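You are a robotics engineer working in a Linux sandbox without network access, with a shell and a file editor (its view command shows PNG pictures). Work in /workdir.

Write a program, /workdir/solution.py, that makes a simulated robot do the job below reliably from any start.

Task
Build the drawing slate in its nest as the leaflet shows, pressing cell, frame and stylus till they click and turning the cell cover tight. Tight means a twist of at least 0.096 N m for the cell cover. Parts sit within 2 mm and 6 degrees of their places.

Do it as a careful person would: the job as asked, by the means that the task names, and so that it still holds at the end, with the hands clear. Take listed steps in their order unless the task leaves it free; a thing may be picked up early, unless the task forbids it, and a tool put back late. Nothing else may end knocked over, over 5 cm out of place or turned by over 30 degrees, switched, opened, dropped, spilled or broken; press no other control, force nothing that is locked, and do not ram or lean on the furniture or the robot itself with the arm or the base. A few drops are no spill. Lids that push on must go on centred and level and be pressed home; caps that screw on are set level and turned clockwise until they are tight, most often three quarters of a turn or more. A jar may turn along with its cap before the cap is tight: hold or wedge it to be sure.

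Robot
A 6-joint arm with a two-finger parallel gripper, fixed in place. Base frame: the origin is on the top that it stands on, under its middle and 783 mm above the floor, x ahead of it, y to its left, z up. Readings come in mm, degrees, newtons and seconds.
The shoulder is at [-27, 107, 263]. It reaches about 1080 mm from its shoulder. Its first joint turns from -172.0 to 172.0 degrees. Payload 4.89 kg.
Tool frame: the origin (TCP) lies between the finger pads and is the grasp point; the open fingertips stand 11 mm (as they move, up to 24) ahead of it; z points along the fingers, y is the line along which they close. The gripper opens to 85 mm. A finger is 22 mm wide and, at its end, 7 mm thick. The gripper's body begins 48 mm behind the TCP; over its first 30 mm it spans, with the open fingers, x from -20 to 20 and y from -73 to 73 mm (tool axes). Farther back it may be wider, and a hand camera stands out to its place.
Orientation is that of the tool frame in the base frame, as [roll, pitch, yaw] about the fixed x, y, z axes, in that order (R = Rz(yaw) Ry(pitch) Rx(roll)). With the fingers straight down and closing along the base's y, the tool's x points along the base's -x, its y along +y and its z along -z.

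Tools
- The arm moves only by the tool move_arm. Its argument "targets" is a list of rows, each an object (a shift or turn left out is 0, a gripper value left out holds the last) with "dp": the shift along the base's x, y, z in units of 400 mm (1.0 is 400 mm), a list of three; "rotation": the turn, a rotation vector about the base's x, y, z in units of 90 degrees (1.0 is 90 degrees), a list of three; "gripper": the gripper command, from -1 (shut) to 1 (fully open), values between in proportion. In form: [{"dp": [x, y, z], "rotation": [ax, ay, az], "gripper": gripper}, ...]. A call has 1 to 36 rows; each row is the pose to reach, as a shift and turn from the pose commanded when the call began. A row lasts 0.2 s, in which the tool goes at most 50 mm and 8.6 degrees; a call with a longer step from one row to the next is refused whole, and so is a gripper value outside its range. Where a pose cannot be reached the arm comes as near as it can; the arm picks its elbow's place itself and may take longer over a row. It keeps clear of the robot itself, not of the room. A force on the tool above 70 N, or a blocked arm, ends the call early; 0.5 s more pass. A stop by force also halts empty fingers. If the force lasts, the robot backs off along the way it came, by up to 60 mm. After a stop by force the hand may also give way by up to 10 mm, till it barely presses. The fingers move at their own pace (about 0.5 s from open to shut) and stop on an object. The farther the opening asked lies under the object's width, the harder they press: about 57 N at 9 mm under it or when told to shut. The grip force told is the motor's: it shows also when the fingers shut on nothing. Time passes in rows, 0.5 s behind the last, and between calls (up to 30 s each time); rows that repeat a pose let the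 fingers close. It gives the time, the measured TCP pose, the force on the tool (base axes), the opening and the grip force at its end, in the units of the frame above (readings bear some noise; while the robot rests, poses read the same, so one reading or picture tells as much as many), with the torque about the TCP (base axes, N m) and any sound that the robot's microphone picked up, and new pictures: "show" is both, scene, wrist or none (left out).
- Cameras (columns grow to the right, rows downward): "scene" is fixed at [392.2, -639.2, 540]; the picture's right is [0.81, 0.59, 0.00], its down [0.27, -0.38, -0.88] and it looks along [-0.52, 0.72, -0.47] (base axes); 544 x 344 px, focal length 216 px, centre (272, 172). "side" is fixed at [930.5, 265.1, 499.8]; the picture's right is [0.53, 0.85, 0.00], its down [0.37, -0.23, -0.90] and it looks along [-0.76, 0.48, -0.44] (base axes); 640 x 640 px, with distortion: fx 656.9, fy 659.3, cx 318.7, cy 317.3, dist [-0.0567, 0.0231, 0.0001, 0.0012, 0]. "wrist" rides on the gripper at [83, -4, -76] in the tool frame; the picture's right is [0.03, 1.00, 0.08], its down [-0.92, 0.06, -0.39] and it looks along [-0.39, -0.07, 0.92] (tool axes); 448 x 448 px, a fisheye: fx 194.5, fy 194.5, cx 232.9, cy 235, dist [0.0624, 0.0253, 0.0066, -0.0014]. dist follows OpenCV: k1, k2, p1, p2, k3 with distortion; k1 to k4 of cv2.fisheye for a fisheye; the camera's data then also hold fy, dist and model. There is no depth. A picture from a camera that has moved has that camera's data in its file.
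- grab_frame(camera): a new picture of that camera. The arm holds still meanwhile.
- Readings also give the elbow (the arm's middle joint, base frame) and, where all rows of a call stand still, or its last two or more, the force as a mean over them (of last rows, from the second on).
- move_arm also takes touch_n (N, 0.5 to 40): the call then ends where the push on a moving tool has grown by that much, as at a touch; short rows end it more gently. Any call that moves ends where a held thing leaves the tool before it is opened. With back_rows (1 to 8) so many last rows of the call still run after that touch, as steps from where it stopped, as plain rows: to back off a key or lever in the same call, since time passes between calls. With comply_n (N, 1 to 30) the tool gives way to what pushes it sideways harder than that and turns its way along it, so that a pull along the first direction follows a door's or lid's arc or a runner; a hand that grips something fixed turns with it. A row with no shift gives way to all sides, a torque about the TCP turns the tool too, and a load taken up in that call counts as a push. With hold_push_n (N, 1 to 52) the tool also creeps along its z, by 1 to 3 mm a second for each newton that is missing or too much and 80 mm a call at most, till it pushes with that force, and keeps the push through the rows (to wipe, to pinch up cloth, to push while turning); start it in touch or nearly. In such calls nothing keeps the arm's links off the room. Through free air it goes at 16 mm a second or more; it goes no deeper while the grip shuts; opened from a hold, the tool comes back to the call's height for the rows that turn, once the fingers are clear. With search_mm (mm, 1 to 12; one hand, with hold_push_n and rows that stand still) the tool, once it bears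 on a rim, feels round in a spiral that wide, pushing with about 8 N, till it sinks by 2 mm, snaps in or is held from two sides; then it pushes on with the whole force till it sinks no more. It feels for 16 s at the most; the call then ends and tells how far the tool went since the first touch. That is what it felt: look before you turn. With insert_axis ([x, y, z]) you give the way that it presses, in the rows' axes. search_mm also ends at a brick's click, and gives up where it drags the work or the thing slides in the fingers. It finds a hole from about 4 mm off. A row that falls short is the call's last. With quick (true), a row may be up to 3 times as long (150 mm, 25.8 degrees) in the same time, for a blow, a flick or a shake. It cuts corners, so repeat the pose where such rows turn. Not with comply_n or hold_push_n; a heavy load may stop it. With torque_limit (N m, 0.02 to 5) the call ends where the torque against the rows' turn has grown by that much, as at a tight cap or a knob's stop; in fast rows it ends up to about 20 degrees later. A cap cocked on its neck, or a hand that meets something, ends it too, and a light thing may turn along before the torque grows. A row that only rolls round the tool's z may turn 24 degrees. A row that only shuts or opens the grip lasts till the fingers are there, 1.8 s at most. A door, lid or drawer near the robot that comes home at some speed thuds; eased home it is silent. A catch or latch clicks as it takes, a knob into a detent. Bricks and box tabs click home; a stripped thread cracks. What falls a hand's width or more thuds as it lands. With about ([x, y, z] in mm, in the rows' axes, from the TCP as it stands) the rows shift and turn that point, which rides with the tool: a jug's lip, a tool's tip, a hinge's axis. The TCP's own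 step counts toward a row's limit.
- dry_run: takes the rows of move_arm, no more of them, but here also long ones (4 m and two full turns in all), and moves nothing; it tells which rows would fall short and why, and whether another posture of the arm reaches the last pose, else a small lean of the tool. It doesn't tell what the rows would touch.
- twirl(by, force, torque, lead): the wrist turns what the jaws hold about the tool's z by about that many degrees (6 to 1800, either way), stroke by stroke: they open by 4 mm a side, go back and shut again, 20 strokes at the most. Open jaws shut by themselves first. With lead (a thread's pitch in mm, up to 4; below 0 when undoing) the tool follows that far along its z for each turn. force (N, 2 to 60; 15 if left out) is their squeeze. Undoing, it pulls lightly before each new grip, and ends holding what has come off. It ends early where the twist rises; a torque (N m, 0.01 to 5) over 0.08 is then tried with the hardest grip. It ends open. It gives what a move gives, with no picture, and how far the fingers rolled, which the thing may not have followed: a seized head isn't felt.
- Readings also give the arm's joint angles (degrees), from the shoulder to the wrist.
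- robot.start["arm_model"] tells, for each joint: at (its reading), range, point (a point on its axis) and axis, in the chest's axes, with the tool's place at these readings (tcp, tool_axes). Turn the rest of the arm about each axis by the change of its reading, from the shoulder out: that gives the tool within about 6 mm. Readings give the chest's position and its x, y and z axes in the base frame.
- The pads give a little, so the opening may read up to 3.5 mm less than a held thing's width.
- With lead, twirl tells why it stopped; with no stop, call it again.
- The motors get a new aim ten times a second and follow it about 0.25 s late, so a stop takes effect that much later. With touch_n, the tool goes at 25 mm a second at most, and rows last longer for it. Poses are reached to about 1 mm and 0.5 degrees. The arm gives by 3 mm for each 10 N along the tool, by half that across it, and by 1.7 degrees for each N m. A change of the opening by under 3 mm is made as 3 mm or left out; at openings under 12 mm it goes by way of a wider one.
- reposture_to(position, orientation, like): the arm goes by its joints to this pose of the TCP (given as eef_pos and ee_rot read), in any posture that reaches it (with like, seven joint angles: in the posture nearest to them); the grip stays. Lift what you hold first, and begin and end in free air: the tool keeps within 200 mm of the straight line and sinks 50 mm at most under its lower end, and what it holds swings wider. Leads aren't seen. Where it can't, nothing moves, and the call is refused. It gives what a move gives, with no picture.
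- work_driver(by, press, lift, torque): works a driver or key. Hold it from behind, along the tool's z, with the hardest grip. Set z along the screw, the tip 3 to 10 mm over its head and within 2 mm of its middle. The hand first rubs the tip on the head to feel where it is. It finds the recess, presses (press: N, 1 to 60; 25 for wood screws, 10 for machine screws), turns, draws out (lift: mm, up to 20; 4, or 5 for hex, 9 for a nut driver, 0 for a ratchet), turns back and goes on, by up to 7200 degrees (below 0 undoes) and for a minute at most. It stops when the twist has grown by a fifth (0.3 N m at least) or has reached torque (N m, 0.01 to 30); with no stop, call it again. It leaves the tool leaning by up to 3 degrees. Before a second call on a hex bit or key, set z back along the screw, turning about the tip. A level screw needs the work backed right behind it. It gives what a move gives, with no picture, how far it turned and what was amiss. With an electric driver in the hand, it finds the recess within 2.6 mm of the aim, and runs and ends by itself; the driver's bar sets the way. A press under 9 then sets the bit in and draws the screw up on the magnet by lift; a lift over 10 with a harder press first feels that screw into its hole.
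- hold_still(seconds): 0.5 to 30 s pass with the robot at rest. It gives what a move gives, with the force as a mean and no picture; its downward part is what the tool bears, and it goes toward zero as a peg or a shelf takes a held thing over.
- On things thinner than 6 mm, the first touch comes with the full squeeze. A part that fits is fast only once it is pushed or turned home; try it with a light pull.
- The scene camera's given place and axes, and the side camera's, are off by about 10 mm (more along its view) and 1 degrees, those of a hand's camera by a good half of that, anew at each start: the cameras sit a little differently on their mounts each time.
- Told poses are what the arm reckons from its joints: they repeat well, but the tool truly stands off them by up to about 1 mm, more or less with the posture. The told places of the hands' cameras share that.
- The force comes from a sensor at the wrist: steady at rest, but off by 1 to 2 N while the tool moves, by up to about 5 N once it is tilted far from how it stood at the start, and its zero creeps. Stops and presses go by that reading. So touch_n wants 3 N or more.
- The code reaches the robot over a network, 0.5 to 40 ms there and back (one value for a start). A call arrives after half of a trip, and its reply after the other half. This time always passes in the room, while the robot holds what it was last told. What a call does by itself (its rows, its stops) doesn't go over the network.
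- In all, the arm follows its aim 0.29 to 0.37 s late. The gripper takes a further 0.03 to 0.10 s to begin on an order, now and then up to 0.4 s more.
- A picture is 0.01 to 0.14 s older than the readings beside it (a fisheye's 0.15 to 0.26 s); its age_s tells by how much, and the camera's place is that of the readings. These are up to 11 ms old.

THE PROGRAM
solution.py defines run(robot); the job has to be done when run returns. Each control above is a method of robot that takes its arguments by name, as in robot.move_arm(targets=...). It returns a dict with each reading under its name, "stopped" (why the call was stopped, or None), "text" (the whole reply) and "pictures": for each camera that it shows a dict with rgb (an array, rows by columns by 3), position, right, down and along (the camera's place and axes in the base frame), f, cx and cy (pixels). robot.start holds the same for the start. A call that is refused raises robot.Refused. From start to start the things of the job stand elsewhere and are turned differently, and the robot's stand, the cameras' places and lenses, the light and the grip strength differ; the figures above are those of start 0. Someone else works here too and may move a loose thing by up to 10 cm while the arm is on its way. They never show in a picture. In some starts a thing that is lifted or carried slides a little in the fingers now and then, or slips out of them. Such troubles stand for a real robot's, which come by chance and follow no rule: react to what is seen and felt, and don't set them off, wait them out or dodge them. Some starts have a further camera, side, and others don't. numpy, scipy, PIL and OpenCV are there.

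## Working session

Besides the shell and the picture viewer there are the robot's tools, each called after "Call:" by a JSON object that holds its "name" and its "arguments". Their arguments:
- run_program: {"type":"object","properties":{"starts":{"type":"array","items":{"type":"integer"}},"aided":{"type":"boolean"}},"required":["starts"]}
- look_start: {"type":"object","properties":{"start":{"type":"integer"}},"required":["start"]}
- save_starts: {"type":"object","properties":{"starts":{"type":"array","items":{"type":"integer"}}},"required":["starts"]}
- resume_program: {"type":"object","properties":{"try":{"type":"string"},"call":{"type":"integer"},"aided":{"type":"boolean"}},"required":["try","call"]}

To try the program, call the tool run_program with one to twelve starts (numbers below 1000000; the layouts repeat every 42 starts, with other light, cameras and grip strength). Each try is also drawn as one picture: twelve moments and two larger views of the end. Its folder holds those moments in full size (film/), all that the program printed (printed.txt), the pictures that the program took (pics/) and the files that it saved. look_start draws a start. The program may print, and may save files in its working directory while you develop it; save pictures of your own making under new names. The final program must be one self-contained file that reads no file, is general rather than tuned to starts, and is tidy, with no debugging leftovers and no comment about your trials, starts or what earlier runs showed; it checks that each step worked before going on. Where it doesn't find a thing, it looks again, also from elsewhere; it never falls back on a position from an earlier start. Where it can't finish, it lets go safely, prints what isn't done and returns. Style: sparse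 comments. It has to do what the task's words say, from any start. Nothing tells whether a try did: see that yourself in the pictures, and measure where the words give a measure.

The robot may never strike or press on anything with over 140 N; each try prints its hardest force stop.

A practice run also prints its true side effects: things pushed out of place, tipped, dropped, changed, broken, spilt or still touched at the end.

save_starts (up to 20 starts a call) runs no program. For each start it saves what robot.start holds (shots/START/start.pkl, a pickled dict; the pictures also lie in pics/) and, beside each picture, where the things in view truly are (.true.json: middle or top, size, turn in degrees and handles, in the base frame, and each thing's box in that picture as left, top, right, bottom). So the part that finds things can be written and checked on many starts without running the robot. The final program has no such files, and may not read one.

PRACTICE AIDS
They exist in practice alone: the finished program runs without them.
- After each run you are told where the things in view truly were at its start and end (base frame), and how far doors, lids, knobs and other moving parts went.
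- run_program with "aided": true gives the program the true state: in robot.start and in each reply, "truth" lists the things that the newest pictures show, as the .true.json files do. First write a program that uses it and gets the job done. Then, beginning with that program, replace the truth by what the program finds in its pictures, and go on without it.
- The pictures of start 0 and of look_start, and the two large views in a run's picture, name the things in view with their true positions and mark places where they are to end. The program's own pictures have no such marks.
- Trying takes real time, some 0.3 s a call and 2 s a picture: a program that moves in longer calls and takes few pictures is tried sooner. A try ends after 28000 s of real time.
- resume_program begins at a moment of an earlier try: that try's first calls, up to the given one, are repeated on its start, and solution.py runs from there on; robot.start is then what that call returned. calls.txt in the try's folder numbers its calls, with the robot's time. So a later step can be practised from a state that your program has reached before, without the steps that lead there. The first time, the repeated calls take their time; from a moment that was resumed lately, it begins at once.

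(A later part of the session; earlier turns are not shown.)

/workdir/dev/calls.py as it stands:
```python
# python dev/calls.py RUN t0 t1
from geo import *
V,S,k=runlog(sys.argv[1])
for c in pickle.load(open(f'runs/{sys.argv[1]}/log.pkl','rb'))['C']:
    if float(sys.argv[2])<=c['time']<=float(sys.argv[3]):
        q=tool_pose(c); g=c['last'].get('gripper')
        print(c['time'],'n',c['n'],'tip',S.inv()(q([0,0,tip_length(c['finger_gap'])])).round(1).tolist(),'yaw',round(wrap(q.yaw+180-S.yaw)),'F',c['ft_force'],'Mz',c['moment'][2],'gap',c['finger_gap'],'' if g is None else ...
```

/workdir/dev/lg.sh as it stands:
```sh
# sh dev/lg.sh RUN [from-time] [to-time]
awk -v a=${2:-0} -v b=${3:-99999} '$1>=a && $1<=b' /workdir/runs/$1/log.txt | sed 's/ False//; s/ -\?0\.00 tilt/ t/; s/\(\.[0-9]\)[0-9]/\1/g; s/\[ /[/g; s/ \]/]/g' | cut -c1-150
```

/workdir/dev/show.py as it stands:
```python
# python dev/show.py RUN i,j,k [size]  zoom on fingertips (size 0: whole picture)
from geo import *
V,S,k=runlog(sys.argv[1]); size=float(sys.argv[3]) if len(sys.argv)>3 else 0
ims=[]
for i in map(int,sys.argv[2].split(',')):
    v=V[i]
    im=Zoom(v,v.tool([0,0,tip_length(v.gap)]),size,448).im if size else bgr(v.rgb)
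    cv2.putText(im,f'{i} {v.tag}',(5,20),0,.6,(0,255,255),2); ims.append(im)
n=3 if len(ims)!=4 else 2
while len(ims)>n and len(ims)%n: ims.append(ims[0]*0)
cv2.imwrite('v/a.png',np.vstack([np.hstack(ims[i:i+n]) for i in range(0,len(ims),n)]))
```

```bash
cd /workdir && cat src/d2_job.py
```

```text
# ---------------------------------------------------------------- choosing a grip

@dataclass
class Move:
    """A way to take a part to a goal; hold is the tool's pose in the part's frame."""
    cost: float
    hold: Pose
    width: float
    spare: float
    goal: Pose = None


def holds(part, leans):
    asides = (0, -5, 5, -10, 10) if part.name == "slider" else (0, -6, 6) if not part.period else (0,)
    for grip, flip, lean, aside in itertools.product(part.grips, (0, 180), leans, asides):
        shift = np.clip(0.6 * lean, -8, 8) + aside
        if abs(shift) <= max(8, asides[-1]):
            R = down(grip.yaw + flip) @ turn([0, lean, 0])
            rise = max(0, 11 * abs(R[2, 0]) - 0.6)
            middle = grip.at + rise * UP + shift * down(grip.yaw + flip)[:, 0]
            lost = max(0, rise - shift * R[2, 0])
            cost = grip.cost + abs(lean) / 2 + 1.5 * abs(shift) + 2 * abs(aside)
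            cost += 6 * lost + 20 * max(0, lost - grip.spare)
            yield Move(cost, Pose(middle - R[:, 2] * tip_length(grip.width), R), grip.width, max(0, grip.spare - lost))


@lru_cache
def finger_points(width, play):
    """The undersides of the fingers as they close on that width from so much farther out."""
    reach = np.arange(0.5, play + 17, 1.3)
    rise = np.interp(reach - play, (7, 7.1, 13, 17), (0, 3.5, 7, 25))
    return np.array([(x, side * (width / 2 + y), tip_length(width) - z)
                     for x in np.linspace(-11, 11, 15) for side in (-1, 1) for y, z in zip(reach, rise)])


def clutter(view, tool, width):
    """How uneven the picture is where the fingers would come down."""
    steps = []
    for side in (-1, 1):
        spots = corners(np.linspace(-12, 12, 13), side * (width / 2 + np.linspace(3, 13, 6)), [tip_length(width)])
        colours = view.sample(view.project(tool(spots))).reshape(13, 6, 3)
        steps += [norm(np.diff(colours, axis=axis), axis=-1).ravel() for axis in (0, 1)]
    return np.clip(np.concatenate(steps) / 30 - 0.5, 0, 1).mean()


# ---------------------------------------------------------------- the job

@dataclass
class Step:
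    name: str
    carrier: str   # the part that its seat is on
    seat: tuple
    depth: float   # the height from which it enters the seat
    slack: float   # how far above the seat it may be let go
    top: float     # the height at which the fingers feel it
    clicks: bool = False


STEPS = [Step("magnet", "back", (-40, 0, FLOOR), 3, 4, 5),
         Step("magnet", "back", (4, 0, FLOOR), 3, 4, 5),
         Step("board", "back", (53, 0, 7.1), 5.6, 2.7, 4.6),
         Step("cell", "board", (0, 15.5, 1.6), 3, 5.6, 3.2, True),
         Step("slider", "back", (16, -37.8, FLOOR), 8, 3.5, 17),
         Step("key", "board", (0, -18.2, 1.6), 4, 2.0, 12.6),
         Step("screen", "back", (-18, 0, 8.9), 5, 1.8, 4),
         Step("frame", "back", (0, 0, 9.5), 11, 3.6, 6.7, True),
         Step("cover", "frame", (53, 15.5, 4.6), 4, 5.8, 13.6),
         Step("stylus", "frame", (-18, 36, 7.7), 7, 4.0, 8, True)]
TIGHT = 1.5 * 0.096  # N m, with a margin for the sensor
COVER_GAP = 4.4  # let go above its thread, which would jolt the slate if it caught a held cover
POKES = [(0, 0), (1.2, 0), (-1.2, 0), (0, 1.1), (0, -1.1), (2.5, 0), (-2.5, 0)]


class Job:
    def __init__(self, robot):
        self.arm = Arm(robot)
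        self.bench, self.taken_from = None, None
        self.todo, self.done = list(STEPS), []

    def build(self):
        self.bench = Bench(self.arm)
        for _ in range(len(STEPS) + 6):
            self.bench.seated.append(self.install(self.todo[0]))
            self.done.append(self.todo.pop(0))
            if not self.todo or self.todo[0].name in ("screen", "frame"):
                self.review()
            if not self.todo:
                return
        raise Missing("parts keep leaving their seats")

    def seat(self, step):
        bench = self.bench
        carrier = next((seen.pose for seen in bench.seated if seen.part.name == step.carrier), bench.slate)
        return carrier @ Pose(np.multiply(step.seat, bench.scale))

    def review(self):
        """Takes up again the steps of loose-fitting parts that are no longer seen in their seats."""
        bench = self.bench
        view = bench.look_at(bench.slate([30, -20, 0]), 55)
        for step, seen in list(zip(self.done, bench.seated)):
            if step.name in ("magnet", "slider", "key", "screen") and seen.bareness(view) > 0.2:
                LOG("TROUBLE", step.name, "gone from its seat", seen.bareness(view))
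                self.done.remove(step)
                bench.seated.remove(seen)
                bench.leads[step.name].insert(0, seen)
                self.todo = sorted(self.todo + [step], key=STEPS.index)

    def install(self, step):
        """Gets a part home, whatever comes between; gives it as it then sits."""
        goal, trouble = self.seat(step), "it could not be held the right way"
        self.arm.sounds, self.blocked = "", []
        self.regrips, self.doubts, self.drags, self.threaded, self.righted = 0, 0, 0, False, False
        for _ in range(14):
            try:
                if self.bring(step, goal):
                    self.doubts += 1
                    seen = self.finish(step, goal)
                    self.bench.leads[step.name].pop(0)
                    return replace(seen, pose=spun(seen.pose.yaw, [*seen.pose.p[:2], goal.p[2]]))
            except Trouble as error:
                LOG("TROUBLE", step.name, str(error)[:150])
                trouble, self.righted = error, False
                self.bench.strayed.add(step.name)
                self.let_go()
        raise Missing(f"the {step.name} would not go in: {trouble}")

    def bring(self, step, goal):
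        """Puts the part on its seat, or else makes one move toward that; tells which."""
        seen = self.lead = self.uncovered(step.name)
        if step.name in self.bench.strayed and not (self.caught(step) or self.righted) and seen.upturned:
            (self.lay_down if step.name == "key" else self.turn_over)(seen)
            return False
        if self.on_seat(step, seen, goal) and (self.doubts < 2 or self.caught(step)):
            return True
        self.doubts = 0
        if seen.part.body:
            self.stand_up(seen)
            return False
        if seen.part.size[2] < 6 and sum(apart(tool.p, seen.pose.p) < 20 for tool in self.blocked) >= 2 + self.drags:
            self.drags += 2
            self.drag(seen)
            return False

        def seating(seen):
            goals = [(0, goal @ spun(yaw)) for yaw in range(0, 360, seen.part.period or 15)]
            part = replace(seen.part, grips=[grip for grip in seen.part.grips if grip.seats])
            most_lean = 6 if step.name in ("magnet", "cell") else 30
            return self.choose(replace(seen, part=part), goals, most_lean, max(0.0, step.slack - 1.2))
        move = seating(seen)
        if move.cost > 30:
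            stops = [(extra + 10 + 25 * self.regrips + seating(Sighting(seen.part, pose)).cost, pose)
                     for extra, pose in self.stops(seen)]
            detour = self.choose(seen, stops)
            if detour.cost <= move.cost:
                self.regrips += 1
                self.shelve(seen, detour)
                return False
        self.pick(seen, move)
        self.insert(seen.part, move, step)
        return True

    def uncovered(self, name):
        """Finds a part, first moving away what lies on it."""
        bench = self.bench
        seen = bench.find(name)
        for other in bench.others(seen):
            if other.part.name in ("frame", "stylus") and other.distance(seen.outline, 2) < 4:
                other = bench.find(other.part.name)
                if other.distance(seen.outline, 2) < -3:
                    self.shelve(other, self.choose(other, self.clearings(other, (0, -20, 20))))
                    return bench.find(name)
        return seen

    def rest(self, yaw, ahead=0.0):
        """A bare spot on the back's floor, or later on the screen, for changing the grip."""
        place = (-18, 0, 12.9) if any(step.name == "screen" for step in self.done) else (-18, 24, FLOOR)
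        return self.bench.slate @ spun(yaw, np.multiply(place, self.bench.scale) + [0, ahead, 0])

    def stops(self, seen):
        """Where a part may be set down on its way, to be taken anew, each with its cost."""
        if seen.part.size[0] < 22:
            return [(0, self.rest(yaw)) for yaw in range(0, 360, 30)]
        if seen.part.name == "stylus":  # it cannot roll from the diagonals of the frame's window
            return [(0, self.rest(yaw) @ Pose([-2, 0, 0])) for yaw in (-151, -29, 29, 151)]
        turns = [(10, seen.pose @ spun(yaw)) for yaw in (-25, -15, 15, 25) if seen.part.period]
        return turns + [(cost + 30, pose) for cost, pose in self.clearings(seen, (-60, -35, 35, 60))[:12]]

    def clearings(self, seen, turns):
        """Places beside the nest to set a part down, the nearer and roomier the cheaper."""
        bench, goals = self.bench, []
        for x, y, yaw in itertools.product(range(-420, -130, 12), range(-150, 90, 12), turns):
            there = Sighting(seen.part, spun(seen.pose.yaw + yaw, bench.slate([x, y, 8])))
            outline = there.outline
            room = min([other.distance(outline, 2) for other in bench.others(seen)]
                       + [there.distance(other.pose.p, 2) for other in bench.others(seen)]
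                       + [-box_distance(bench.slate.inv()(outline)[:, :2] - [-300, -30], [200, 175]).max()])
            goals.append((norm(there.pose.p - seen.pose.p) / 10 + 3 * max(0, 20 - room), there.pose))
        return sorted(goals, key=lambda goal: goal[0])[:40]

    def choose(self, seen, goals, most_lean=42, drop=0.0):
        """The best grip that serves both where the part lies and so far above one of the goals."""
        arm, depths = self.arm, self.bench.relief(seen)

        def cost_at(tool, width, play, spare):
            cost = arm.strain(tool, width + 4 * play, (0, 35))
            if cost == np.inf or depths(tool(arm.underside))[1] > -3:
                return np.inf
            deep = depths(tool(finger_points(width, play)))
            cost += np.interp(deep, (0, spare, spare + 1, spare + 10), (0, 3 * spare, 40, 70)) @ (1, 0.25)
            return cost if deep[0] < 16 else np.inf
        moves = list(holds(seen.part, range(-most_lean, most_lean + 1, 6)))
        for move in moves:
            tool = seen.pose @ move.hold
            move.cost += cost_at(tool, move.width, 4, move.spare)
            if move.cost < np.inf and seen.views:
                move.cost += 40 * clutter(seen.views[0], tool, move.width)
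                failed = [q for q in self.blocked if norm(q.p - tool.p) < 7 and abs(q.R[:, 1] @ tool.R[:, 1]) > 0.8]
                move.cost += 25 * len(failed)
        best = replace(moves[0], cost=np.inf)
        for move in sorted(moves, key=lambda move: move.cost):
            for extra, goal in goals:
                if move.cost + extra + 1 < best.cost:
                    cost = move.cost + extra + cost_at(goal.shifted(drop * UP) @ move.hold, move.width, 2.5, 0.6)
                    if cost < best.cost:
                        best = replace(move, cost=cost, goal=goal)
        return best

    def pick(self, seen, move):
        """Takes a part, and corrects the move's hold to how it truly sits in the fingers."""
        arm, part, pose = self.arm, seen.part, seen.pose
        if not move.goal:
            raise Missing(f"the {part.name} is out of reach")
        LOG("choose", move.cost, move.width, move.hold.p, "lean", 180 - move.hold.tilt, "yaw", wrap((move.goal @ move.hold).yaw + 180 - self.bench.slate.yaw))
        lowest = move.hold(corners((-11, 11), [0], [tip_length(move.width)]))[:, 2].min()
        across = (pose @ move.hold).R[:, 1]
        above, up = part.size[2] - lowest + 5 + pose.tilt / 6, unit(UP - across * across[2])
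        arm.travel((pose @ move.hold).shifted((above + 6) * up), self.bench.level, move.width + 16)
        views = seen.views + [arm.look()]
        pose, match = refine(views, part.shape, pose, (1, 1, pose.tilt > 1, 2))
        pose = levelled(part, pose)
        LOG("pre", pose.p - seen.pose.p, match, sight=Sighting(part, pose, views))
        if match[-1] < 0.2:
            raise Trouble(f"the {part.name} is no longer there")
        tool = pose @ move.hold
        arm.settle(tool.shifted(above * up), move.width + 8)
        fallen = part.name in self.bench.strayed or pose.p[2] < self.bench.slate.p[2] - 5
        if arm.sink(tool.shifted(-2.5 * (fallen and (lowest < 1.4 or part.size[2] < 6)) * up), up):
            LOG("touched", (arm.pose.p - tool.p) @ up)
            if (arm.pose.p - tool.p) @ up > move.spare + 1.8:
                self.blocked.append(tool)
                raise Trouble(f"something is in the way beside the {part.name}")
            arm.push(3)
            arm.push(3, gap=move.width - 4)
        else:
            arm.jaws(move.width - 4)
        off = tool.inv()(arm.pose.p) * [1, 0, 1]
        LOG("grip", off, arm.gap - move.width, arm.reply["grasp_force"], shot=1)
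        if abs(arm.gap - move.width) > 2.5:
            self.blocked.append(tool)
            raise Trouble(f"the {part.name} was not gripped")
        move.hold, self.taken_from = move.hold @ Pose(off), arm.pose
        body = corners((-0.5, 0, 0.5), (-0.5, 0, 0.5), [0.5]) * part.size
        arm.load = np.c_[move.hold.inv()(body), np.zeros(len(body))]
        self.lead = seen
        arm.through([arm.aim.shifted(12 * up)], step=5)

    def insert(self, part, move, step):
        """Lowers the held part into its seat, feeling about for it if need be, and lets go."""
        arm, tool = self.arm, move.goal @ move.hold
        above = step.depth + 6
        arm.travel(tool.shifted((above + 5) * UP), self.bench.level + (15 if part.name == "frame" else 0))
        LOG("carried", arm.gap - move.width, shot=1)

        def poke(x, y):
            arm.settle(tool.shifted(tool.R @ [x, y, 0] * [1, 1, 0] + above * UP))
            slid = sag(arm.look(), part, arm.pose @ move.hold.inv())
            arm.feel(above - slid - COVER_GAP if part.name == "cover" else above + 3, 1.0)
            LOG("poke", x, y, tool.inv()(arm.pose.p), "slid", slid)
            return arm.pose.p[2] - tool.p[2] - slid
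        heights = []
        for x, y in POKES:
            heights.append(poke(x, y))
            if heights[-1] < step.slack or min(heights) < min(max(heights), step.depth) - 1.3:
                break
        deepest = np.argmin(heights + 0.15 * np.arange(len(heights)))
        if heights[-1] > step.slack and deepest < len(heights) - 1:
            poke(*POKES[deepest])
        self.release(move)

    def release(self, move):
        arm = self.arm
        arm.jaws(move.width + 5)
        self.lead.pose, self.taken_from, arm.load = move.goal, None, arm.load[:0]
        arm.through([arm.aim.shifted(16 * UP)], step=5)

    def shelve(self, seen, move):
        """Sets a part down for the while."""
        self.pick(seen, move)
        self.arm.travel((move.goal @ move.hold).shifted(12 * UP), self.bench.level + 15)
        self.arm.feel(32, 1.5)
        LOG("shelved", self.arm.pose.p - (move.goal @ move.hold).p, shot=1)
        self.release(move)

    def drag(self, seen):
        """Draws a flat part out of a tight corner, with the fingertips on its top."""
        arm, part, depths = self.arm, seen.part, self.bench.relief(seen)

        def hindrance(points, shift):
            return 9 * sum(max(0, depths(points + share * shift)[0]) for share in np.linspace(0, 1, 9))

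        def cost(shift):
            there = seen.pose.shifted(shift)
            return self.choose(Sighting(part, there), [(0, there)], 6).cost + hindrance(seen.outline + 2 * UP, shift)
        shift = min((turn(way * UP) @ [length, 0, 0] for length in (10, 20, 30) for way in range(0, 360, 20)), key=cost)
        top = seen.pose(part.size[2] * UP) + (tip_length(0) - 0.5) * UP
        tools = [Pose(top + ahead * unit(shift), down(yaw)) for ahead in (3, 7) for yaw in range(0, 360, 15)]
        tool = min(tools, key=lambda q: hindrance(q(finger_points(0, 1)), shift) + arm.strain(q, 0, (0, 35)))
        LOG("drag", self.bench.slate.R.T @ shift, cost(shift))
        arm.travel(tool.shifted(8 * UP), self.bench.level, 0)
        if arm.feel(12) and arm.allows(tool.shifted(shift)):
            arm.push(3)
            arm.push(3, arm.line(arm.aim, arm.aim.shifted(shift), 1.5), touch_n=10)
            seen.pose = seen.pose.shifted(shift)
        arm.shift(12 * UP)

    def stand_up(self, seen):
        """Lays a fallen key or slider on the bare spot with its top to the front, or tips it upright from there."""
        bench, part, pose = self.bench, seen.part, seen.pose
        resting = norm(pose.p - self.rest(0).p) < 6
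        views = seen.views
        if resting:
            views = [bench.look_at(pose.p, 36, yaws=[yaw]) for yaw in range(-100, 101, 20)]
        votes = [chamfer_vote(view, part, refine([view], part.shape, pose, (1, 0, 0, 2))[0]) for view in views]
        LOG("votes", np.array(votes), sight=Sighting(part, pose, views))
        if sum(votes) < 0:
            pose = seen.pose = pose @ spun(180)
        body = pose @ part.body
        way = heading(body.R[:, 2])
        if not resting or abs(wrap(way - bench.slate.yaw + 90)) > 25:
            yaws = 0, -15, 15, -60, 60, -120, 120, 180
            goals = [(abs(yaw) / 2, self.rest(yaw - 90 + pose.yaw - way)) for yaw in yaws]
            return self.shelve(seen, self.choose(seen, goals))
        length, width = bench.parts[part.name].size[2], abs(np.cross(UP, part.body.R[:, 2])) @ part.size
        self.tip(seen, way, pose.p + (min(12.3, 0.83 * length) - length / 2) * body.R[:, 2] + 0.3 * UP, width, body.p)
        self.righted = True

    def lay_down(self, seen):
        """Takes an upturned key to the bare spot and tips it on its side."""
        self.shelve(seen, self.choose(seen, self.stops(seen)))
        seen = self.bench.find("key")
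        pose, (width, _, height), front = seen.pose, seen.part.size, -self.bench.slate.R[:, 1]
        if seen.part.body or norm(pose.p - self.rest(0).p) > 6:
            raise Trouble("the key did not stay where it was put")
        corner = [*pose.p[:2], self.rest(0).p[2] + 0.5] + (12.6 - width / 2) * front
        self.tip(seen, heading(front), corner, width, pose.p + (height * UP - width * front) / 2)

    def turn_over(self, seen):
        """Lays an upturned cell or cover aslant on a seated part, or tips it past its balance from there."""
        slate, R, cell = self.bench.slate, seen.pose.R, seen.part.name == "cell"
        prop = self.seat(STEPS[1])((0, 12, 5)) if cell else self.rest(0)(4.5 * UP)
        middle = seen.pose((1.6 if cell else 4.6) * UP)

        def skew(R):
            return np.hypot(*R[:2, 2]) - R[:, 2] @ slate.R[:, 1]
        if apart(middle, prop) > (4 if cell else 10) or skew(R) > 0.15:
            turns = turn(np.outer(range(0, 360, 15), UP)) @ R
            return self.shelve(seen, self.choose(seen, [(150 * skew(R), Pose(prop, R)) for R in turns]))
        corner = [*middle[:2], max(self.rest(0).p[2] + 0.8, middle[2] - 6)] + slate.R[:, 1]
        foot = middle + slate.R @ [0, 14, 6]
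        self.tip(seen, slate.yaw - 90, corner, seen.part.size[0], foot, 90 if seen.pose.tilt > 14 else 102)

    def tip(self, seen, way, corner, width, foot, angle=90):
        """Pinches a part with the fingers' corners, raises the side that points that way, and sets it on its foot."""
        R = down(way) @ turn([0, 55, 0])
        tool = Pose(corner + R @ [11, 0, -tip_length(width)], R)
        turned = Pose(self.rest(0, 6).p, down(self.bench.slate.yaw + 90) @ turn([0, 55 - angle, 0]) @ R.T) @ Pose(-foot)
        self.shelve(seen, Move(0, seen.pose.inv() @ tool, width, 1.5, turned @ seen.pose))

    def finish(self, step, goal):
        """Checks by eye that the part is on its seat, drives it home, and checks by touch that it is down."""
        seen = self.check(step, goal)
        if not seen:
            raise Trouble(f"the {step.name} is off its seat")
        home = Pose([*seen.pose.p[:2], goal.p[2]], goal.R)
        if step.name == "cover":
            self.tighten(home.p, seen.pose.yaw)
        self.press(step, home)
        if step.name in ("board", "frame"):
            seen = self.check(step, goal) or seen
        return seen

    def caught(self, step):
        """Whether the part has clicked or threaded in, and so is not to be pulled off again."""
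        return self.threaded or step.clicks and "snap" in self.arm.sounds

    def on_seat(self, step, seen, goal):
        """Whether a part lies on its seat, as far as the eye can tell."""
        off, period = goal.inv() @ seen.pose, seen.part.period
        LOG("CHECK", step.name, off.p, off.yaw, off.tilt) if norm(off.p) < 20 else 0
        if self.caught(step):
            return norm(off.p[:2]) < 5
        cocked = seen.part.body or off.tilt > (6 if step.name == "cover" else 15)
        askew = period and abs(wrap(off.yaw, period)) > 5.5
        return not (cocked or askew) and norm(off.p[:2]) < 2.6 and -3.5 < off.p[2] < step.depth + 1.5

    def check(self, step, goal):
        seen = self.bench.inspect(self.bench.parts[step.name].seated(), goal.p, goal)
        return seen if seen and self.on_seat(step, seen, goal) else None

    def press(self, step, goal):
        arm, k = self.arm, self.bench.scale
        gap, x, y = np.multiply({"frame": (64, -6, 0), "board": (0, 0, -18.2)}.get(step.name, (0, 0, 0)), k)
        top = goal([x, y, step.top * k])
        over = top + (tip_length(gap) + 8) * UP
        tools = [Pose(over, down(goal.yaw + yaw)) for yaw in range(0, 360, 180 if gap else 5)]
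        tool = min(tools, key=lambda q: (arm.strain(q, gap, (-8, 16)), -arm.clearance(q, gap)))
        arm.travel(tool, self.bench.level, gap)
        arm.feel(11)
        arm.push(3)
        LOG("press", step.name, arm.tip - top[2])
        if step.name == "magnet" and arm.tip > top[2] + 1.1:
            arm.push(9, search_mm=2.5)
        for force in (8, 14, 20, 27, 34, 42, 50) if step.clicks else ():
            if "snap" not in arm.sounds:
                arm.push(force, **({"search_mm": 2.5} if (step.name, force) == ("cell", 34) else {}))
                LOG("push", force, arm.tip - top[2], arm.sounds)
        for _ in range(1 + step.clicks):
            arm.push(3)
        height = arm.tip - top[2]
        LOG("HEIGHT", step.name, height, arm.sounds)
        arm.shift(12 * UP)
        if abs(height) > 1.2 or step.clicks and "snap" not in arm.sounds and height > 0.6:
            self.doubts += not step.clicks
            raise Trouble(f"the {step.name} is not down on its seat")

    def arc(self, axis):
        """The poses of a clockwise stroke about the cover, leaning as far as the leaflet makes it needful."""
        arm, arcs = self.arm, []
        for lean in (0, -3, -6, -9, -12, -16, 5):
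            R = down(arm.bearing(axis)) @ turn([0, lean, 0])
            hold = Pose((6.8 * self.bench.scale + 10 * abs(R[2, 0])) * UP - R[:, 2] * tip_length(15), R)
            poses = [spun(yaw, axis) @ hold for yaw in np.arange(150, -151, -1.5)]
            for allowed, run in itertools.groupby(poses, lambda q: arm.allows(q, 30, (0, 12))):
                run = list(run)
                spare = max(0, len(run) - 125) // 2
                arcs.append((allowed * min(len(run), 90) - abs(lean), run[spare:spare + 125]))
        return max(arcs, key=lambda arc: arc[0])[1]

    def tighten(self, axis, fin):
        """Turns the cover by the faces or the ends of its fin, stroke by stroke, till it is tight."""
        arm, arc = self.arm, self.arc(axis)
        for count in range(12):
            stroke = list(itertools.dropwhile(lambda q: abs(wrap(q.yaw - fin, 90)) > 0.8, arc))
            if len(stroke) < 6:
                raise Missing("there is no room to turn the cover")
            width = self.bench.scale * (4.7 if abs(wrap(stroke[0].yaw - fin, 180)) < 45 else 25)
            arm.travel(stroke[0].shifted(12 * UP), -np.inf if count else self.bench.level, width + 9)
            arm.settle(arm.aim)
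            if arm.feel(min(12, 10.5 + count / 2), 1.5) and arm.pose.p[2] > stroke[0].p[2] + 4:
                raise Trouble("the fingers did not get round the cover's fin")
            zero = arm.reply["moment"][2]
            arm.jaws(width - 7)
            LOG("stroke", len(stroke), 180 - stroke[0].tilt, width, arm.gap - width, arm.reply["ft_force"], arm.reply["moment"][2] * 10, zero * 10)
            tight = self.screw(stroke[1:], zero)
            LOG("turned", wrap(stroke[0].yaw - arm.pose.yaw), arm.tip - axis[2], arm.reply["moment"][2] * 10, arm.sounds)
            fin += arm.pose.yaw - stroke[0].yaw
            self.threaded = True
            arm.follow([arm.pose] * 2)
            arm.jaws(width + 9)
            arm.shift((stroke[0].p[2] + 12 - arm.aim.p[2]) * UP, 5)
            if tight:
                return
        raise Trouble("the cover's thread did not take")

    def screw(self, stroke, zero):
        """Runs a stroke, briskly while the cover turns freely and else step by step; tells whether it came tight."""
        arm, twists = self.arm, []
        while stroke and sum(twists[-3:]) < 3 * TIGHT:
            if len(twists) >= 3 and max(twists[-2:]) < 0.06:
                arm.push(4, stroke[:1] * 2 + stroke[:-1:2] + stroke[-1:], torque_limit=0.1)
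                reached = np.argmin([abs(wrap(q.yaw - arm.pose.yaw)) for q in stroke])
                stroke, twists = stroke[reached + 1:], []
                LOG("brisk", len(stroke), arm.reply["moment"][2] * 10)
            else:
                q = stroke.pop(0)
                arm.follow([Pose([*q.p[:2], arm.aim.p[2]], q.R)] * 3)
                twists.append(arm.reply["moment"][2] - zero)
                LOG("twist", twists[-1] * 10)
                if twists[-1] > 2 * TIGHT:
                    return True
        return sum(twists[-3:]) >= 3 * TIGHT

    def let_go(self):
        """Puts back what is held, opens the fingers and lifts them clear."""
        arm = self.arm
        if self.taken_from:
            if "left the tool" in arm.reply["text"] or arm.reply["grasp_force"] < 3:
                self.lead.pose = Pose([*arm.pose.p[:2], self.bench.slate.p[2]])
            else:
                with suppress(Trouble):
                    arm.travel(self.taken_from.shifted(8 * UP), self.bench.level)
                arm.feel(arm.tip - self.bench.slate.p[2] + 10, 1.5)
        self.taken_from, arm.load = None, arm.load[:0]
        arm.jaws(arm.gap + 6)
        if self.bench:
            arm.shift(max(0.0, self.bench.level - arm.pose.p[2]) * UP, 8)

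    def withdraw(self):
        with suppress(Trouble):
            self.let_go()
            if self.bench:
                self.bench.look_at(self.bench.slate([-60, -20, 0]), 140)


def run(robot):
    job = Job(robot)
    try:
        job.build()
    except Exception as error:
        print(f"Stopped: {error}. Not done: {', '.join(step.name for step in job.todo) or 'the last check'}.")
    job.withdraw()
```

```bash
cd /workdir && python dev/show.py 065_start85 31,34,35,36 2>&1 | tail -3; cat src/b2_parts.py
```

```text
# ---------------------------------------------------------------- the parts (mm, at nominal size, from their feet)

FLOOR = 2.45
LIGHT, DARK, BLUE, GREEN, YELLOW, RED = (1, 1, 1), (-1, -1, -1), (0, 0, 1), (-0.7, 1, -0.7), (1, 1, -2), (2, -1, -1)


def crest(outline, z, tone=LIGHT, hole=False):
    """The upper edge alone of a wall."""
    return loft(outline, (z - 1, z), solid=False, hole=hole, sharp=True, tone=tone).only(lambda x, y, h: h > z - 0.1)


def ring(outer, inner, z, tone=LIGHT):
    return crest(outer, z, tone) + crest(inner, z, tone, hole=True)


def tube(outer, inner, heights, tone):
    return loft(circle(outer), heights, solid=False, tone=tone) + loft(circle(inner), heights, hole=True, tone=tone)


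RIM = crest(oblong(149.8, 91.7, 7), 8.5, BLUE)
RIBS = (crest(oblong(2.2, 56), 9).at((-61, 0, 0)) + crest(oblong(2.2, 56), 9).at((25, 0, 0))
        + crest(oblong(146.3, 88.2, 5.3), 8.5, hole=True))
for x, y in ((-40, -26), (4, 26)):
    RIBS += ring(circle(23), circle(20.5), 5.5).at((x, 0, 0)) + crest(oblong(15.8, 1.9), 6.6).at((53, y, 0))
LEAFLET = crest(oblong(300, 340, step=4), 2, BLUE).at((150, 170, 0)).only(lambda x, y, z: (x < 100) & (y < 150))
RELIEF = [(oblong(2.2, 56) + [x, 0], 9) for x in (-61, 25)] + [(circle(23) + [x, 0], 5.5) for x in (-40, 4)]
RELIEF += [(oblong(150, 92), FLOOR), (oblong(19, 12) + [16, -37.8], 9)]
for x, y in itertools.product((-1, 1), repeat=2):
    RELIEF += [(oblong(2, 92) + [74 * x, 0], 8.5), (oblong(150, 2) + [0, 45 * y], 8.5),
               (oblong(2, 10) + [50.4 * x - 18, 27 * y], 13), (oblong(10, 2) + [46 * x - 18, 31.3 * y], 13),
               (circle(4) + [66.2 * x, 37.1 * y], 12.2), (circle(3) + [53 + 10.5 * x, -3.25], 12.2),
               (oblong(16, 2) + [53, 26 * y], 6.6)]
SUPPORTS = {"magnet": [circle(11)], "cell": [circle(12)], "board": [oblong(20, 6) + [0, y] for y in (-21, 21)],
            "screen": [oblong(6, 42) + [x, 0] for x in (-29, 29)]}


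@dataclass
class Grip:
    at: tuple           # the point midway between the fingertips
    yaw: float
    width: float
    spare: float        # how much higher the fingers would still hold
    cost: float = 0.0
    seats: bool = True  # whether the fingers have room to open at the seat


@dataclass
class Part:
    """A part as it rests on one face."""
    name: str
    size: tuple
    shape: Shape
    period: int             # the turn that leaves it the same, 0 if it is round
    grips: list
    yaws: range = range(1)  # the turns to try when matching it
    colour: object = None
    fair: float = 0.5       # the score from which a rough match counts
    sure: float = 0.42      # the share of its edges that a close fit has to find
    sunk: float = 0.0       # how much of it the seat hides
    falls: tuple = ()       # the turns that lay it on a side
    body: Pose = None       # its own frame, if it lies on its side

    def scaled(self, k):
        grips = [replace(grip, at=np.multiply(grip.at, k), width=grip.width * k) for grip in self.grips]
        size = np.multiply(self.size, k)
        return replace(self, size=size, shape=self.shape.at(scale=k), sunk=self.sunk * k, grips=grips)

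    def seated(self):
        shape = self.shape.only(lambda x, y, z: (z >= self.sunk) | (abs(self.shape.edges[:, 1, 2]) < 0.1))
        shape.edges[:, 0, 2] = np.maximum(shape.edges[:, 0, 2], self.sunk)
        return replace(self, shape=shape, falls=())

    def postures(self):
        lying = []
        for axis in self.falls:
            R = turn(axis)
            size = abs(R) @ self.size
            body = Pose(UP * size[2] / 2 - R[:, 2] * self.size[2] / 2, R)
            grips = [Grip(share * size * UP, yaw, width, 0.22 * size[2], cost)
                     for yaw, width in ((0, size[1]), (90, size[0])) for share, cost in ((0.22, 0), (0.42, 20))]
            lying.append(replace(self, size=size, shape=self.shape.at(body.p, R), period=360, yaws=range(0, 180, 10),
                                 body=body, grips=grips))
        return [self] + lying


def round_grips(at, width, spare, cost=0.0):
    return [Grip(at, yaw, width, spare, cost) for yaw in range(0, 180, 15)]


def make_parts(k):
    stroke = crest(oblong(10, 1.7, step=0.7), 3.3, DARK).only(lambda x, y, z: abs(x) > 1)
    cell = loft(circle(20), (0, 3.2)) + stroke + stroke.at(R=turn([0, 0, 90]))
    magnet = loft(circle(18), (0, 0.6, 4.4, 5), (0.6, 0, 0, 0.6))
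    board = (loft(oblong(30, 62, 1.5), (0, 1.6), tone=GREEN) + tube(24.7, 21.5, (1.6, 3.6), DARK).at((0, 15.5, 0))
             + tube(18.7, 16.1, (1.6, 4.6), LIGHT).at((0, -18.2, 0)))
    screen = crest(oblong(94, 55.7), 4, DARK)
    slider = loft(oblong(14, 7, step=1.2), (0, 1.1, 15, 17), (0.6, 0, 0, 1), tone=RED)
    key = loft(circle(14), (0, 11.2, 12.6), (0, 0, 1.2), tone=(3, -1, -3))
    frame = loft(oblong(150, 91.7, 7, 3), (0, 5.6, 6.6), (0, 0, 1.2), solid=False, tone=YELLOW)
    for hole, x, y in ((oblong(88.5, 50, step=3), -18, 0), (circle(23.7), 53, 15.5), (circle(16.8), 53, -18.2),
                       (oblong(17, 9.4), 16, -37.8)):
        frame += loft(hole, (4.8, 6.6), hole=True, tone=YELLOW).at((x, y, 0))
    fin = loft(oblong(25, 4.7, step=1.2), (5.8, 13.6), sharp=True, tone=LIGHT).only(lambda x, y, z: z > 13)
    cover = loft(circle(28.2), (3.5, 5.8)) + fin
    stylus = loft(circle(8), (-47, -37.5, 45, 47), (3.3, 0, 0, 1.3), tone=(-2, 1, 1)).at((0, 0, 4), turn([0, 90, 0]))
    board_grips = ([Grip((x, 0, -3.3), 0, 62, 1.8, abs(x + 3.3)) for x in (-3.3, -7, 0)]
                   + [Grip((x, 0, -0.6), 0, 62, 0.8, 35) for x in (-3.3, -12, 8)]
                   + [Grip((0, y, -0.6), 90, 30, 0.8, 45, seats=False) for y in (0, -14, 14)]
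                   + round_grips((0, -18.2, 1.2), 18.7, 1.0, 70))
    slider_grips = [Grip((0, 0, 9), 0, 7, 2.5), Grip((0, 0, 9), 90, 14, 2, 8)]
    screen_grips = [Grip((x, 0, -2), 0, 58, 3, abs(x) / 3) for x in (0, -8, 8, -18, 18)]
    rails = (-6, -35.4), (-20, -35.4), (-40, -35.4), (-6, 35.4), (-28, 35.4)
    frame_grips = [Grip((x, y, 1.7), 0, 20.9, 2, abs(x) / 10) for x, y in rails]
    frame_grips.append(Grip((-68.6, 0, 1.7), 90, 12.8, 2, 8))
    stylus_grips = [Grip((x, 0, 0.8), 0, 8, 1.8, abs(x) / 4) for x in (0, -12, 12)]
    parts = [
        Part("magnet", (18, 18, 5), magnet, 0, round_grips((0, 0, 0.2), 18, 1.5), sunk=2),
        Part("board", (30, 62, 4.6), board, 360, board_grips, range(0, 360, 5), fair=0.27),
        Part("cell", (20, 20, 3.2), cell, 0, round_grips((0, 0, -1.3), 20, 2.0), range(0, 90, 15), fair=0.33, sunk=1.5),
        Part("slider", (14, 7, 17), slider, 180, slider_grips, range(0, 180, 10), is_red, sunk=5.5,
             falls=((0, 90, 0), (90, 0, 0))),
        Part("key", (14, 14, 12.6), key, 0, round_grips((0, 0, 2.5), 14, 4), colour=is_orange, sure=0.47, sunk=3,
             falls=((0, 90, 0),)),
        Part("screen", (96, 58, 4), screen, 180, screen_grips, range(0, 180, 3), fair=0.6, sure=0.62),
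        Part("frame", (150, 92, 6.6), frame, 360, frame_grips, range(0, 360, 180), is_yellow, sure=0.28),
        Part("cover", (28, 28, 13.6), cover, 0, round_grips((0, 0, 1), 28.2, 2.2), range(0, 180, 12), fair=0.4,
             sure=0.5),
        Part("stylus", (94, 8, 8), stylus, 360, stylus_grips, range(0, 360, 180), is_teal),
    ]
    return {part.name: part.scaled(k) for part in parts}


def guises(part):
    """Further ways to make out a part that has fallen on its face, or on something of its own shade."""
    blank = {"shape": part.shape.only(lambda *_: ~part.shape.tone.any(1)), "yaws": range(1)}
    changes = {"magnet": [{"fair": 0.3}],
               "board": [{"fair": 0.15}],
               "cell": [dict(blank, sure=0.47)],
               "key": [{"colour": is_glaring}, {"colour": None, "fair": 0.2}],
               "screen": [{"fair": 0.2}],
               "cover": [dict(blank, sure=0.62)],
               "frame": [{"colour": partial(tinted, hue=hue, spread=20, saturation=0.25)} for hue in (58, 64)]}
    return [replace(part, **change) for change in changes.get(part.name, [])]


def is_red(rgb):
    return tinted(rgb, 355, 20, 0.5)


def is_orange(rgb):
    return tinted(rgb, 32, 20, 0.45)


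def is_glaring(rgb):
    return is_orange(rgb) | tinted(rgb, 56, 20, 0.15, 240)


def is_yellow(rgb):
    return tinted(rgb, 56, 20, 0.25)


def is_teal(rgb):
    return tinted(rgb, 182, 20, 0.38, 95)


def is_green(rgb):
    return tinted(rgb, 150, 28, 0.35, 55)


def is_grey(rgb):
    return rgb.min(-1) > 0.72 * rgb.max(-1)


def is_blue(rgb):
    return tinted(rgb, 220, 30, 0.35)


def calibrate(views, rough, level_known=False):
    """Fits the back's pose and size together with the camera's seat on the hand."""
    mount = views[0].mount
    slate, seat, scale = rough, Pose(mount.p, mount.R), 1.0
    spread = [4, 4, 8, 0.5, 0.5, 0.5, 8, 8, 0 if level_known else 8, 0.03, 0.03, 3, 0.04]
    stages = (RIM, is_blue, (24, 16, 12, 9, 6, 4, 3)), (RIM + RIBS, None, (4, 3, 3, 2, 2, 1.5, 1.5))
    for shape, inside, reaches in stages:
        def build(x):
            mount.p, mount.R = seat.p + x[:3], seat.R @ turn(x[3:6])
            return shape.at(slate.p + x[6:9], turn(x[9:12]) @ slate.R, scale + x[12])
        x, found = fit(views, build, spread, inside, reaches)
        slate, seat, scale = Pose(slate.p + x[6:9], turn(x[9:12]) @ slate.R), Pose(mount.p, mount.R), scale + x[12]
    return slate, scale, found.min()


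def refine(views, shape, pose, spread, inside=None, reaches=(4, 3, 2, 1.5)):
    """Fits a pose; spread is how far it may be out sideways, upward, in tilt and in yaw."""
    def moved(x):
        return Pose(pose.p + x[:3], pose.R @ turn(x[3:]))

    def build(x):
        return shape.at(moved(x).p, moved(x).R)
    x, found = fit(views, build, np.repeat(spread, (2, 1, 2, 1)), inside, reaches)
    return moved(x), found
```

View /workdir/v/a.png

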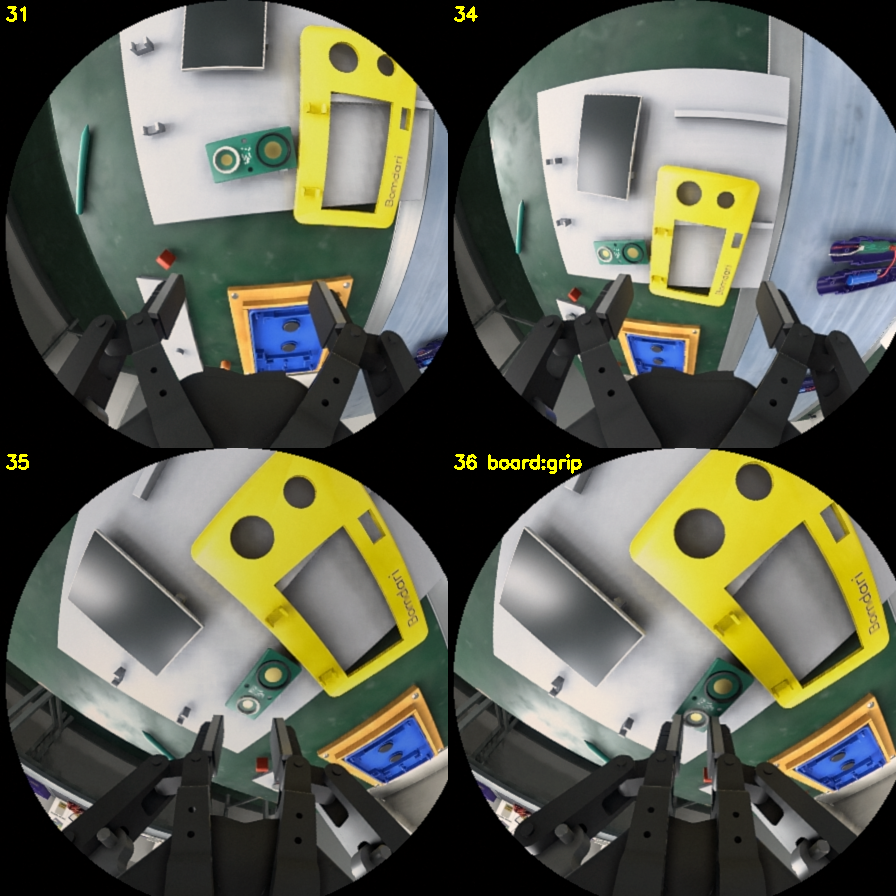

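```bash
cd /workdir && grep -n -i "force" runs/065_start85/calls.txt | head; python dev/calls.py 065_start85 0 2000 | grep -i -E "stop|force" | head -20; sh dev/lg.sh 065_start91 490 600; sh dev/lg.sh 065_start91 840 930
```

```text
29.1 n 24 tip [-17.1, 24.3, 2.4] yaw 0 F [-0.4, -0.4, 0.6] Mz 0.01 gap 0.0  42.5 {'touch_n': 3.5} stopped in row 16: the force on the tool changed by as much  
30.2 n 11 tip [-17.0, 24.3, 2.4] yaw 0 F [-0.2, 0.1, 1.2] Mz 0.01 gap 0.0  42.8 {'touch_n': 3.5} stopped in row 3: the force on the tool changed by as much a 
111.1 n 12 tip [-37.3, -0.3, 5.5] yaw -15 F [-0.1, -0.1, 1.0] Mz 0.02 gap 16.8  19.8 {'touch_n': 3.5} stopped in row 9: the force on the tool changed by as much a 
112.3 n 7 tip [-37.3, -0.3, 5.4] yaw -15 F [-0.3, -0.3, 1.1] Mz 0.02 gap 16.8  19.8 {'touch_n': 3.5} stopped in row 4: the force on the tool changed by as much a 
130.2 n 10 tip [-38.3, -0.0, 7.1] yaw -5 F [0.0, 0.0, 1.0] Mz 0.02 gap 0.0  38.9 {'touch_n': 3.5} stopped in row 10: the force on the tool changed by as much  
167.9 n 12 tip [3.7, -0.4, 5.6] yaw 0 F [-0.3, -0.2, 0.7] Mz 0.02 gap 16.4  20.2 {'touch_n': 3.5} stopped in row 10: the force on the tool changed by as much  
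169.2 n 7 tip [3.7, -0.5, 5.6] yaw 0 F [-0.3, 0.4, 1.3] Mz 0.02 gap 16.4  19.8 {'touch_n': 3.5} stopped in row 4: the force on the tool changed by as much a 
188.2 n 10 tip [3.0, -0.6, 7.0] yaw -5 F [-0.6, 0.0, 1.4] Mz 0.01 gap 0.0  42.5 {'touch_n': 3.5} stopped in row 10: the force on the tool changed by as much  
227.6 n 5 tip [-199.4, -50.2, 17.4] yaw -53 F [-0.4, 0.1, -0.6] Mz -0.01 gap 12.0  0.1  stopped in row 4: the held thing left the tool; the commande 
256.9 n 8 tip [-196.8, -50.7, 10.4] yaw -50 F [-0.4, -0.6, 1.3] Mz 0.02 gap 26.0  0.1 {'touch_n': 3.5} stopped in row 8: the force on the tool changed by as much a 
261.9 n 5 tip [-196.9, -50.6, 19.5] yaw -50 F [0.0, -0.3, -0.3] Mz -0.01 gap 12.0  0.0  stopped in row 3: the held thing left the tool; the commande 
290.0 n 8 tip [-198.2, -52.5, 10.4] yaw -54 F [0.0, 0.1, 0.8] Mz 0.02 gap 25.2  0.6 {'touch_n': 3.5} stopped in row 8: the force on the tool changed by as much a 
295.1 n 5 tip [-197.1, -52.6, 20.9] yaw -54 F [-0.6, 0.0, -0.3] Mz 0.0 gap 12.4  0.0  stopped in row 4: the held thing left the tool; the commande 
318.2 n 8 tip [-197.4, -55.1, 10.4] yaw -57 F [-0.3, -0.1, 1.2] Mz 0.02 gap 25.6  0.1 {'touch_n': 3.5} stopped in row 8: the force on the tool changed by as much a 
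323.1 n 5 tip [-197.1, -55.3, 18.0] yaw -57 F [0.1, -0.1, -0.1] Mz 0.0 gap 12.4  0.1  stopped in row 3: the held thing left the tool; the commande 
348.0 n 8 tip [-195.5, -54.8, 10.4] yaw -57 F [-0.3, 0.0, 1.2] Mz 0.01 gap 25.6  0.2 {'touch_n': 3.5} stopped in row 8: the force on the tool changed by as much a 
352.2 n 6 tip [-195.1, -54.5, 12.7] yaw -57 F [-0.4, 0.8, 4.6] Mz 0.0 gap 12.4 13.5 0.1 {'hold_push_n': 3} stopped in row 6: the force on the tool passed its limit at  
381.5 n 8 tip [-192.7, -50.4, 10.2] yaw 2 F [-0.5, 0.0, 1.4] Mz 0.01 gap 25.2  0.3 {'touch_n': 3.5} stopped in row 8: the force on the tool changed by as much a 
395.6 n 15 tip [56.4, -16.9, 11.3] yaw 0 F [0.1, -0.1, 1.9] Mz 0.03 gap 17.6  19.4 {'touch_n': 3.5} stopped in row 15: the force on the tool changed by as much  
424.0 n 10 tip [49.6, -16.4, 11.0] yaw -45 F [-0.5, 0.0, 1.4] Mz 0.03 gap 0.0  42.6 {'touch_n': 3.5} stopped in row 10: the force on the tool changed by as much  
  490 #62 pre [-0.1 0.4 -0.1] [0.3 0.6 0.7] | err [0.0 -0.1 -0.3] t 0
  503 #63 grip [-0.0 0. 0.9] 0.1 17.5 | hand [0.1 -0.1 -4.8] 166 tilt 0
  508 #64 carried 0.1 | hand [0.1 0.5 -5.2] 167 tilt 0
  522 #65 poke 0 0 [-0.4 0.6 -1.6] slid 0.0
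  538 #67 inspect key [50.8 -18.5 6.4] -11.1 16.9 [0.7 0.6] | err [-0.4 -0.8 -2.8] t 0
  538 #67 CHECK key [0.9 -1.8 -1.7] -11.3 16.9
  538 #67 TROUBLE key the key is off its seat
  551 #69 inspect key [49.7 -16.8 9.5] 32.9 0.0 [0.6 0.5] | err [-0.6 -0.3 0.6] t 0
  551 #69 CHECK key [-0.1 -0.0 1.3] 32.7 0.0
  563 #71 inspect key [51.3 -18.6 6.2] -8.7 18.6 [0.6 0.5] | err [-0.1 -0.9 -3.0] t 0
  563 #71 CHECK key [1.4 -1.9 -1.9] -8.9 18.6
  563 #71 TROUBLE key the key is off its seat
  576 #73 inspect key [49.8 -16.9 9.4] 6.0 0.0 [0.7 0.5] | err [-0.6 -0.5 0.4] t 0
  576 #73 CHECK key [-0.0 -0.2 1.2] 5.8 0.0
  576 #73 choose 32.0 13.1 [0. 0. 26.7] lean 0.0 yaw -44.8
  592 #74 pre [0.0 0.1 0.2] [0.6 0.5 0.5] | err [-0.6 -0.4 0.6] t 0
  598 #75 grip [-0.5 0. -0.0] 0.1 18.9 | hand [0.0 -0.1 -2.8] -18 tilt 0
  840 #105 grip [-0.1 0. 0.0] 0.1 18.5 | hand [0.5 -0.2 -6.8] -30 tilt 1
  847 #106 carried 0.1 | hand [0.1 0.4 -6.4] -30 tilt 1
  862 #107 poke 0 0 [-0.7 -0.1 -3.7] slid 0.0
  878 #109 inspect cover [51.0 13.0 4.9] 0.7 8.2 [0.2 0.3] | err [-33.6 -50.6 11.4] t 180
  878 #109 TROUBLE cover the cover is off its seat
  894 #113 inspect cover [52.8 74.2 -2.6] 31.4 4.8 [0.9 0.7] | err [0.0 -0.0 4.1] t 180
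  894 #113 choose 10.1 26.3 [0. 0. 24.8] lean 0.0 yaw -73.4
  903 #114 pre [0.0 -0.0 0.1] [0.9 0.7 0.4] | err [0.1 -0.0 4.2] t 180
  915 #115 grip [0.3 0. 2.5] 0.1 18.5 | hand [0.0 0.1 -3.6] -7 tilt 180
  926 #116 shelved [-0.5 -0.0 1.0] | hand [-0.2 -0.0 -2.8] -8 tilt 180
```

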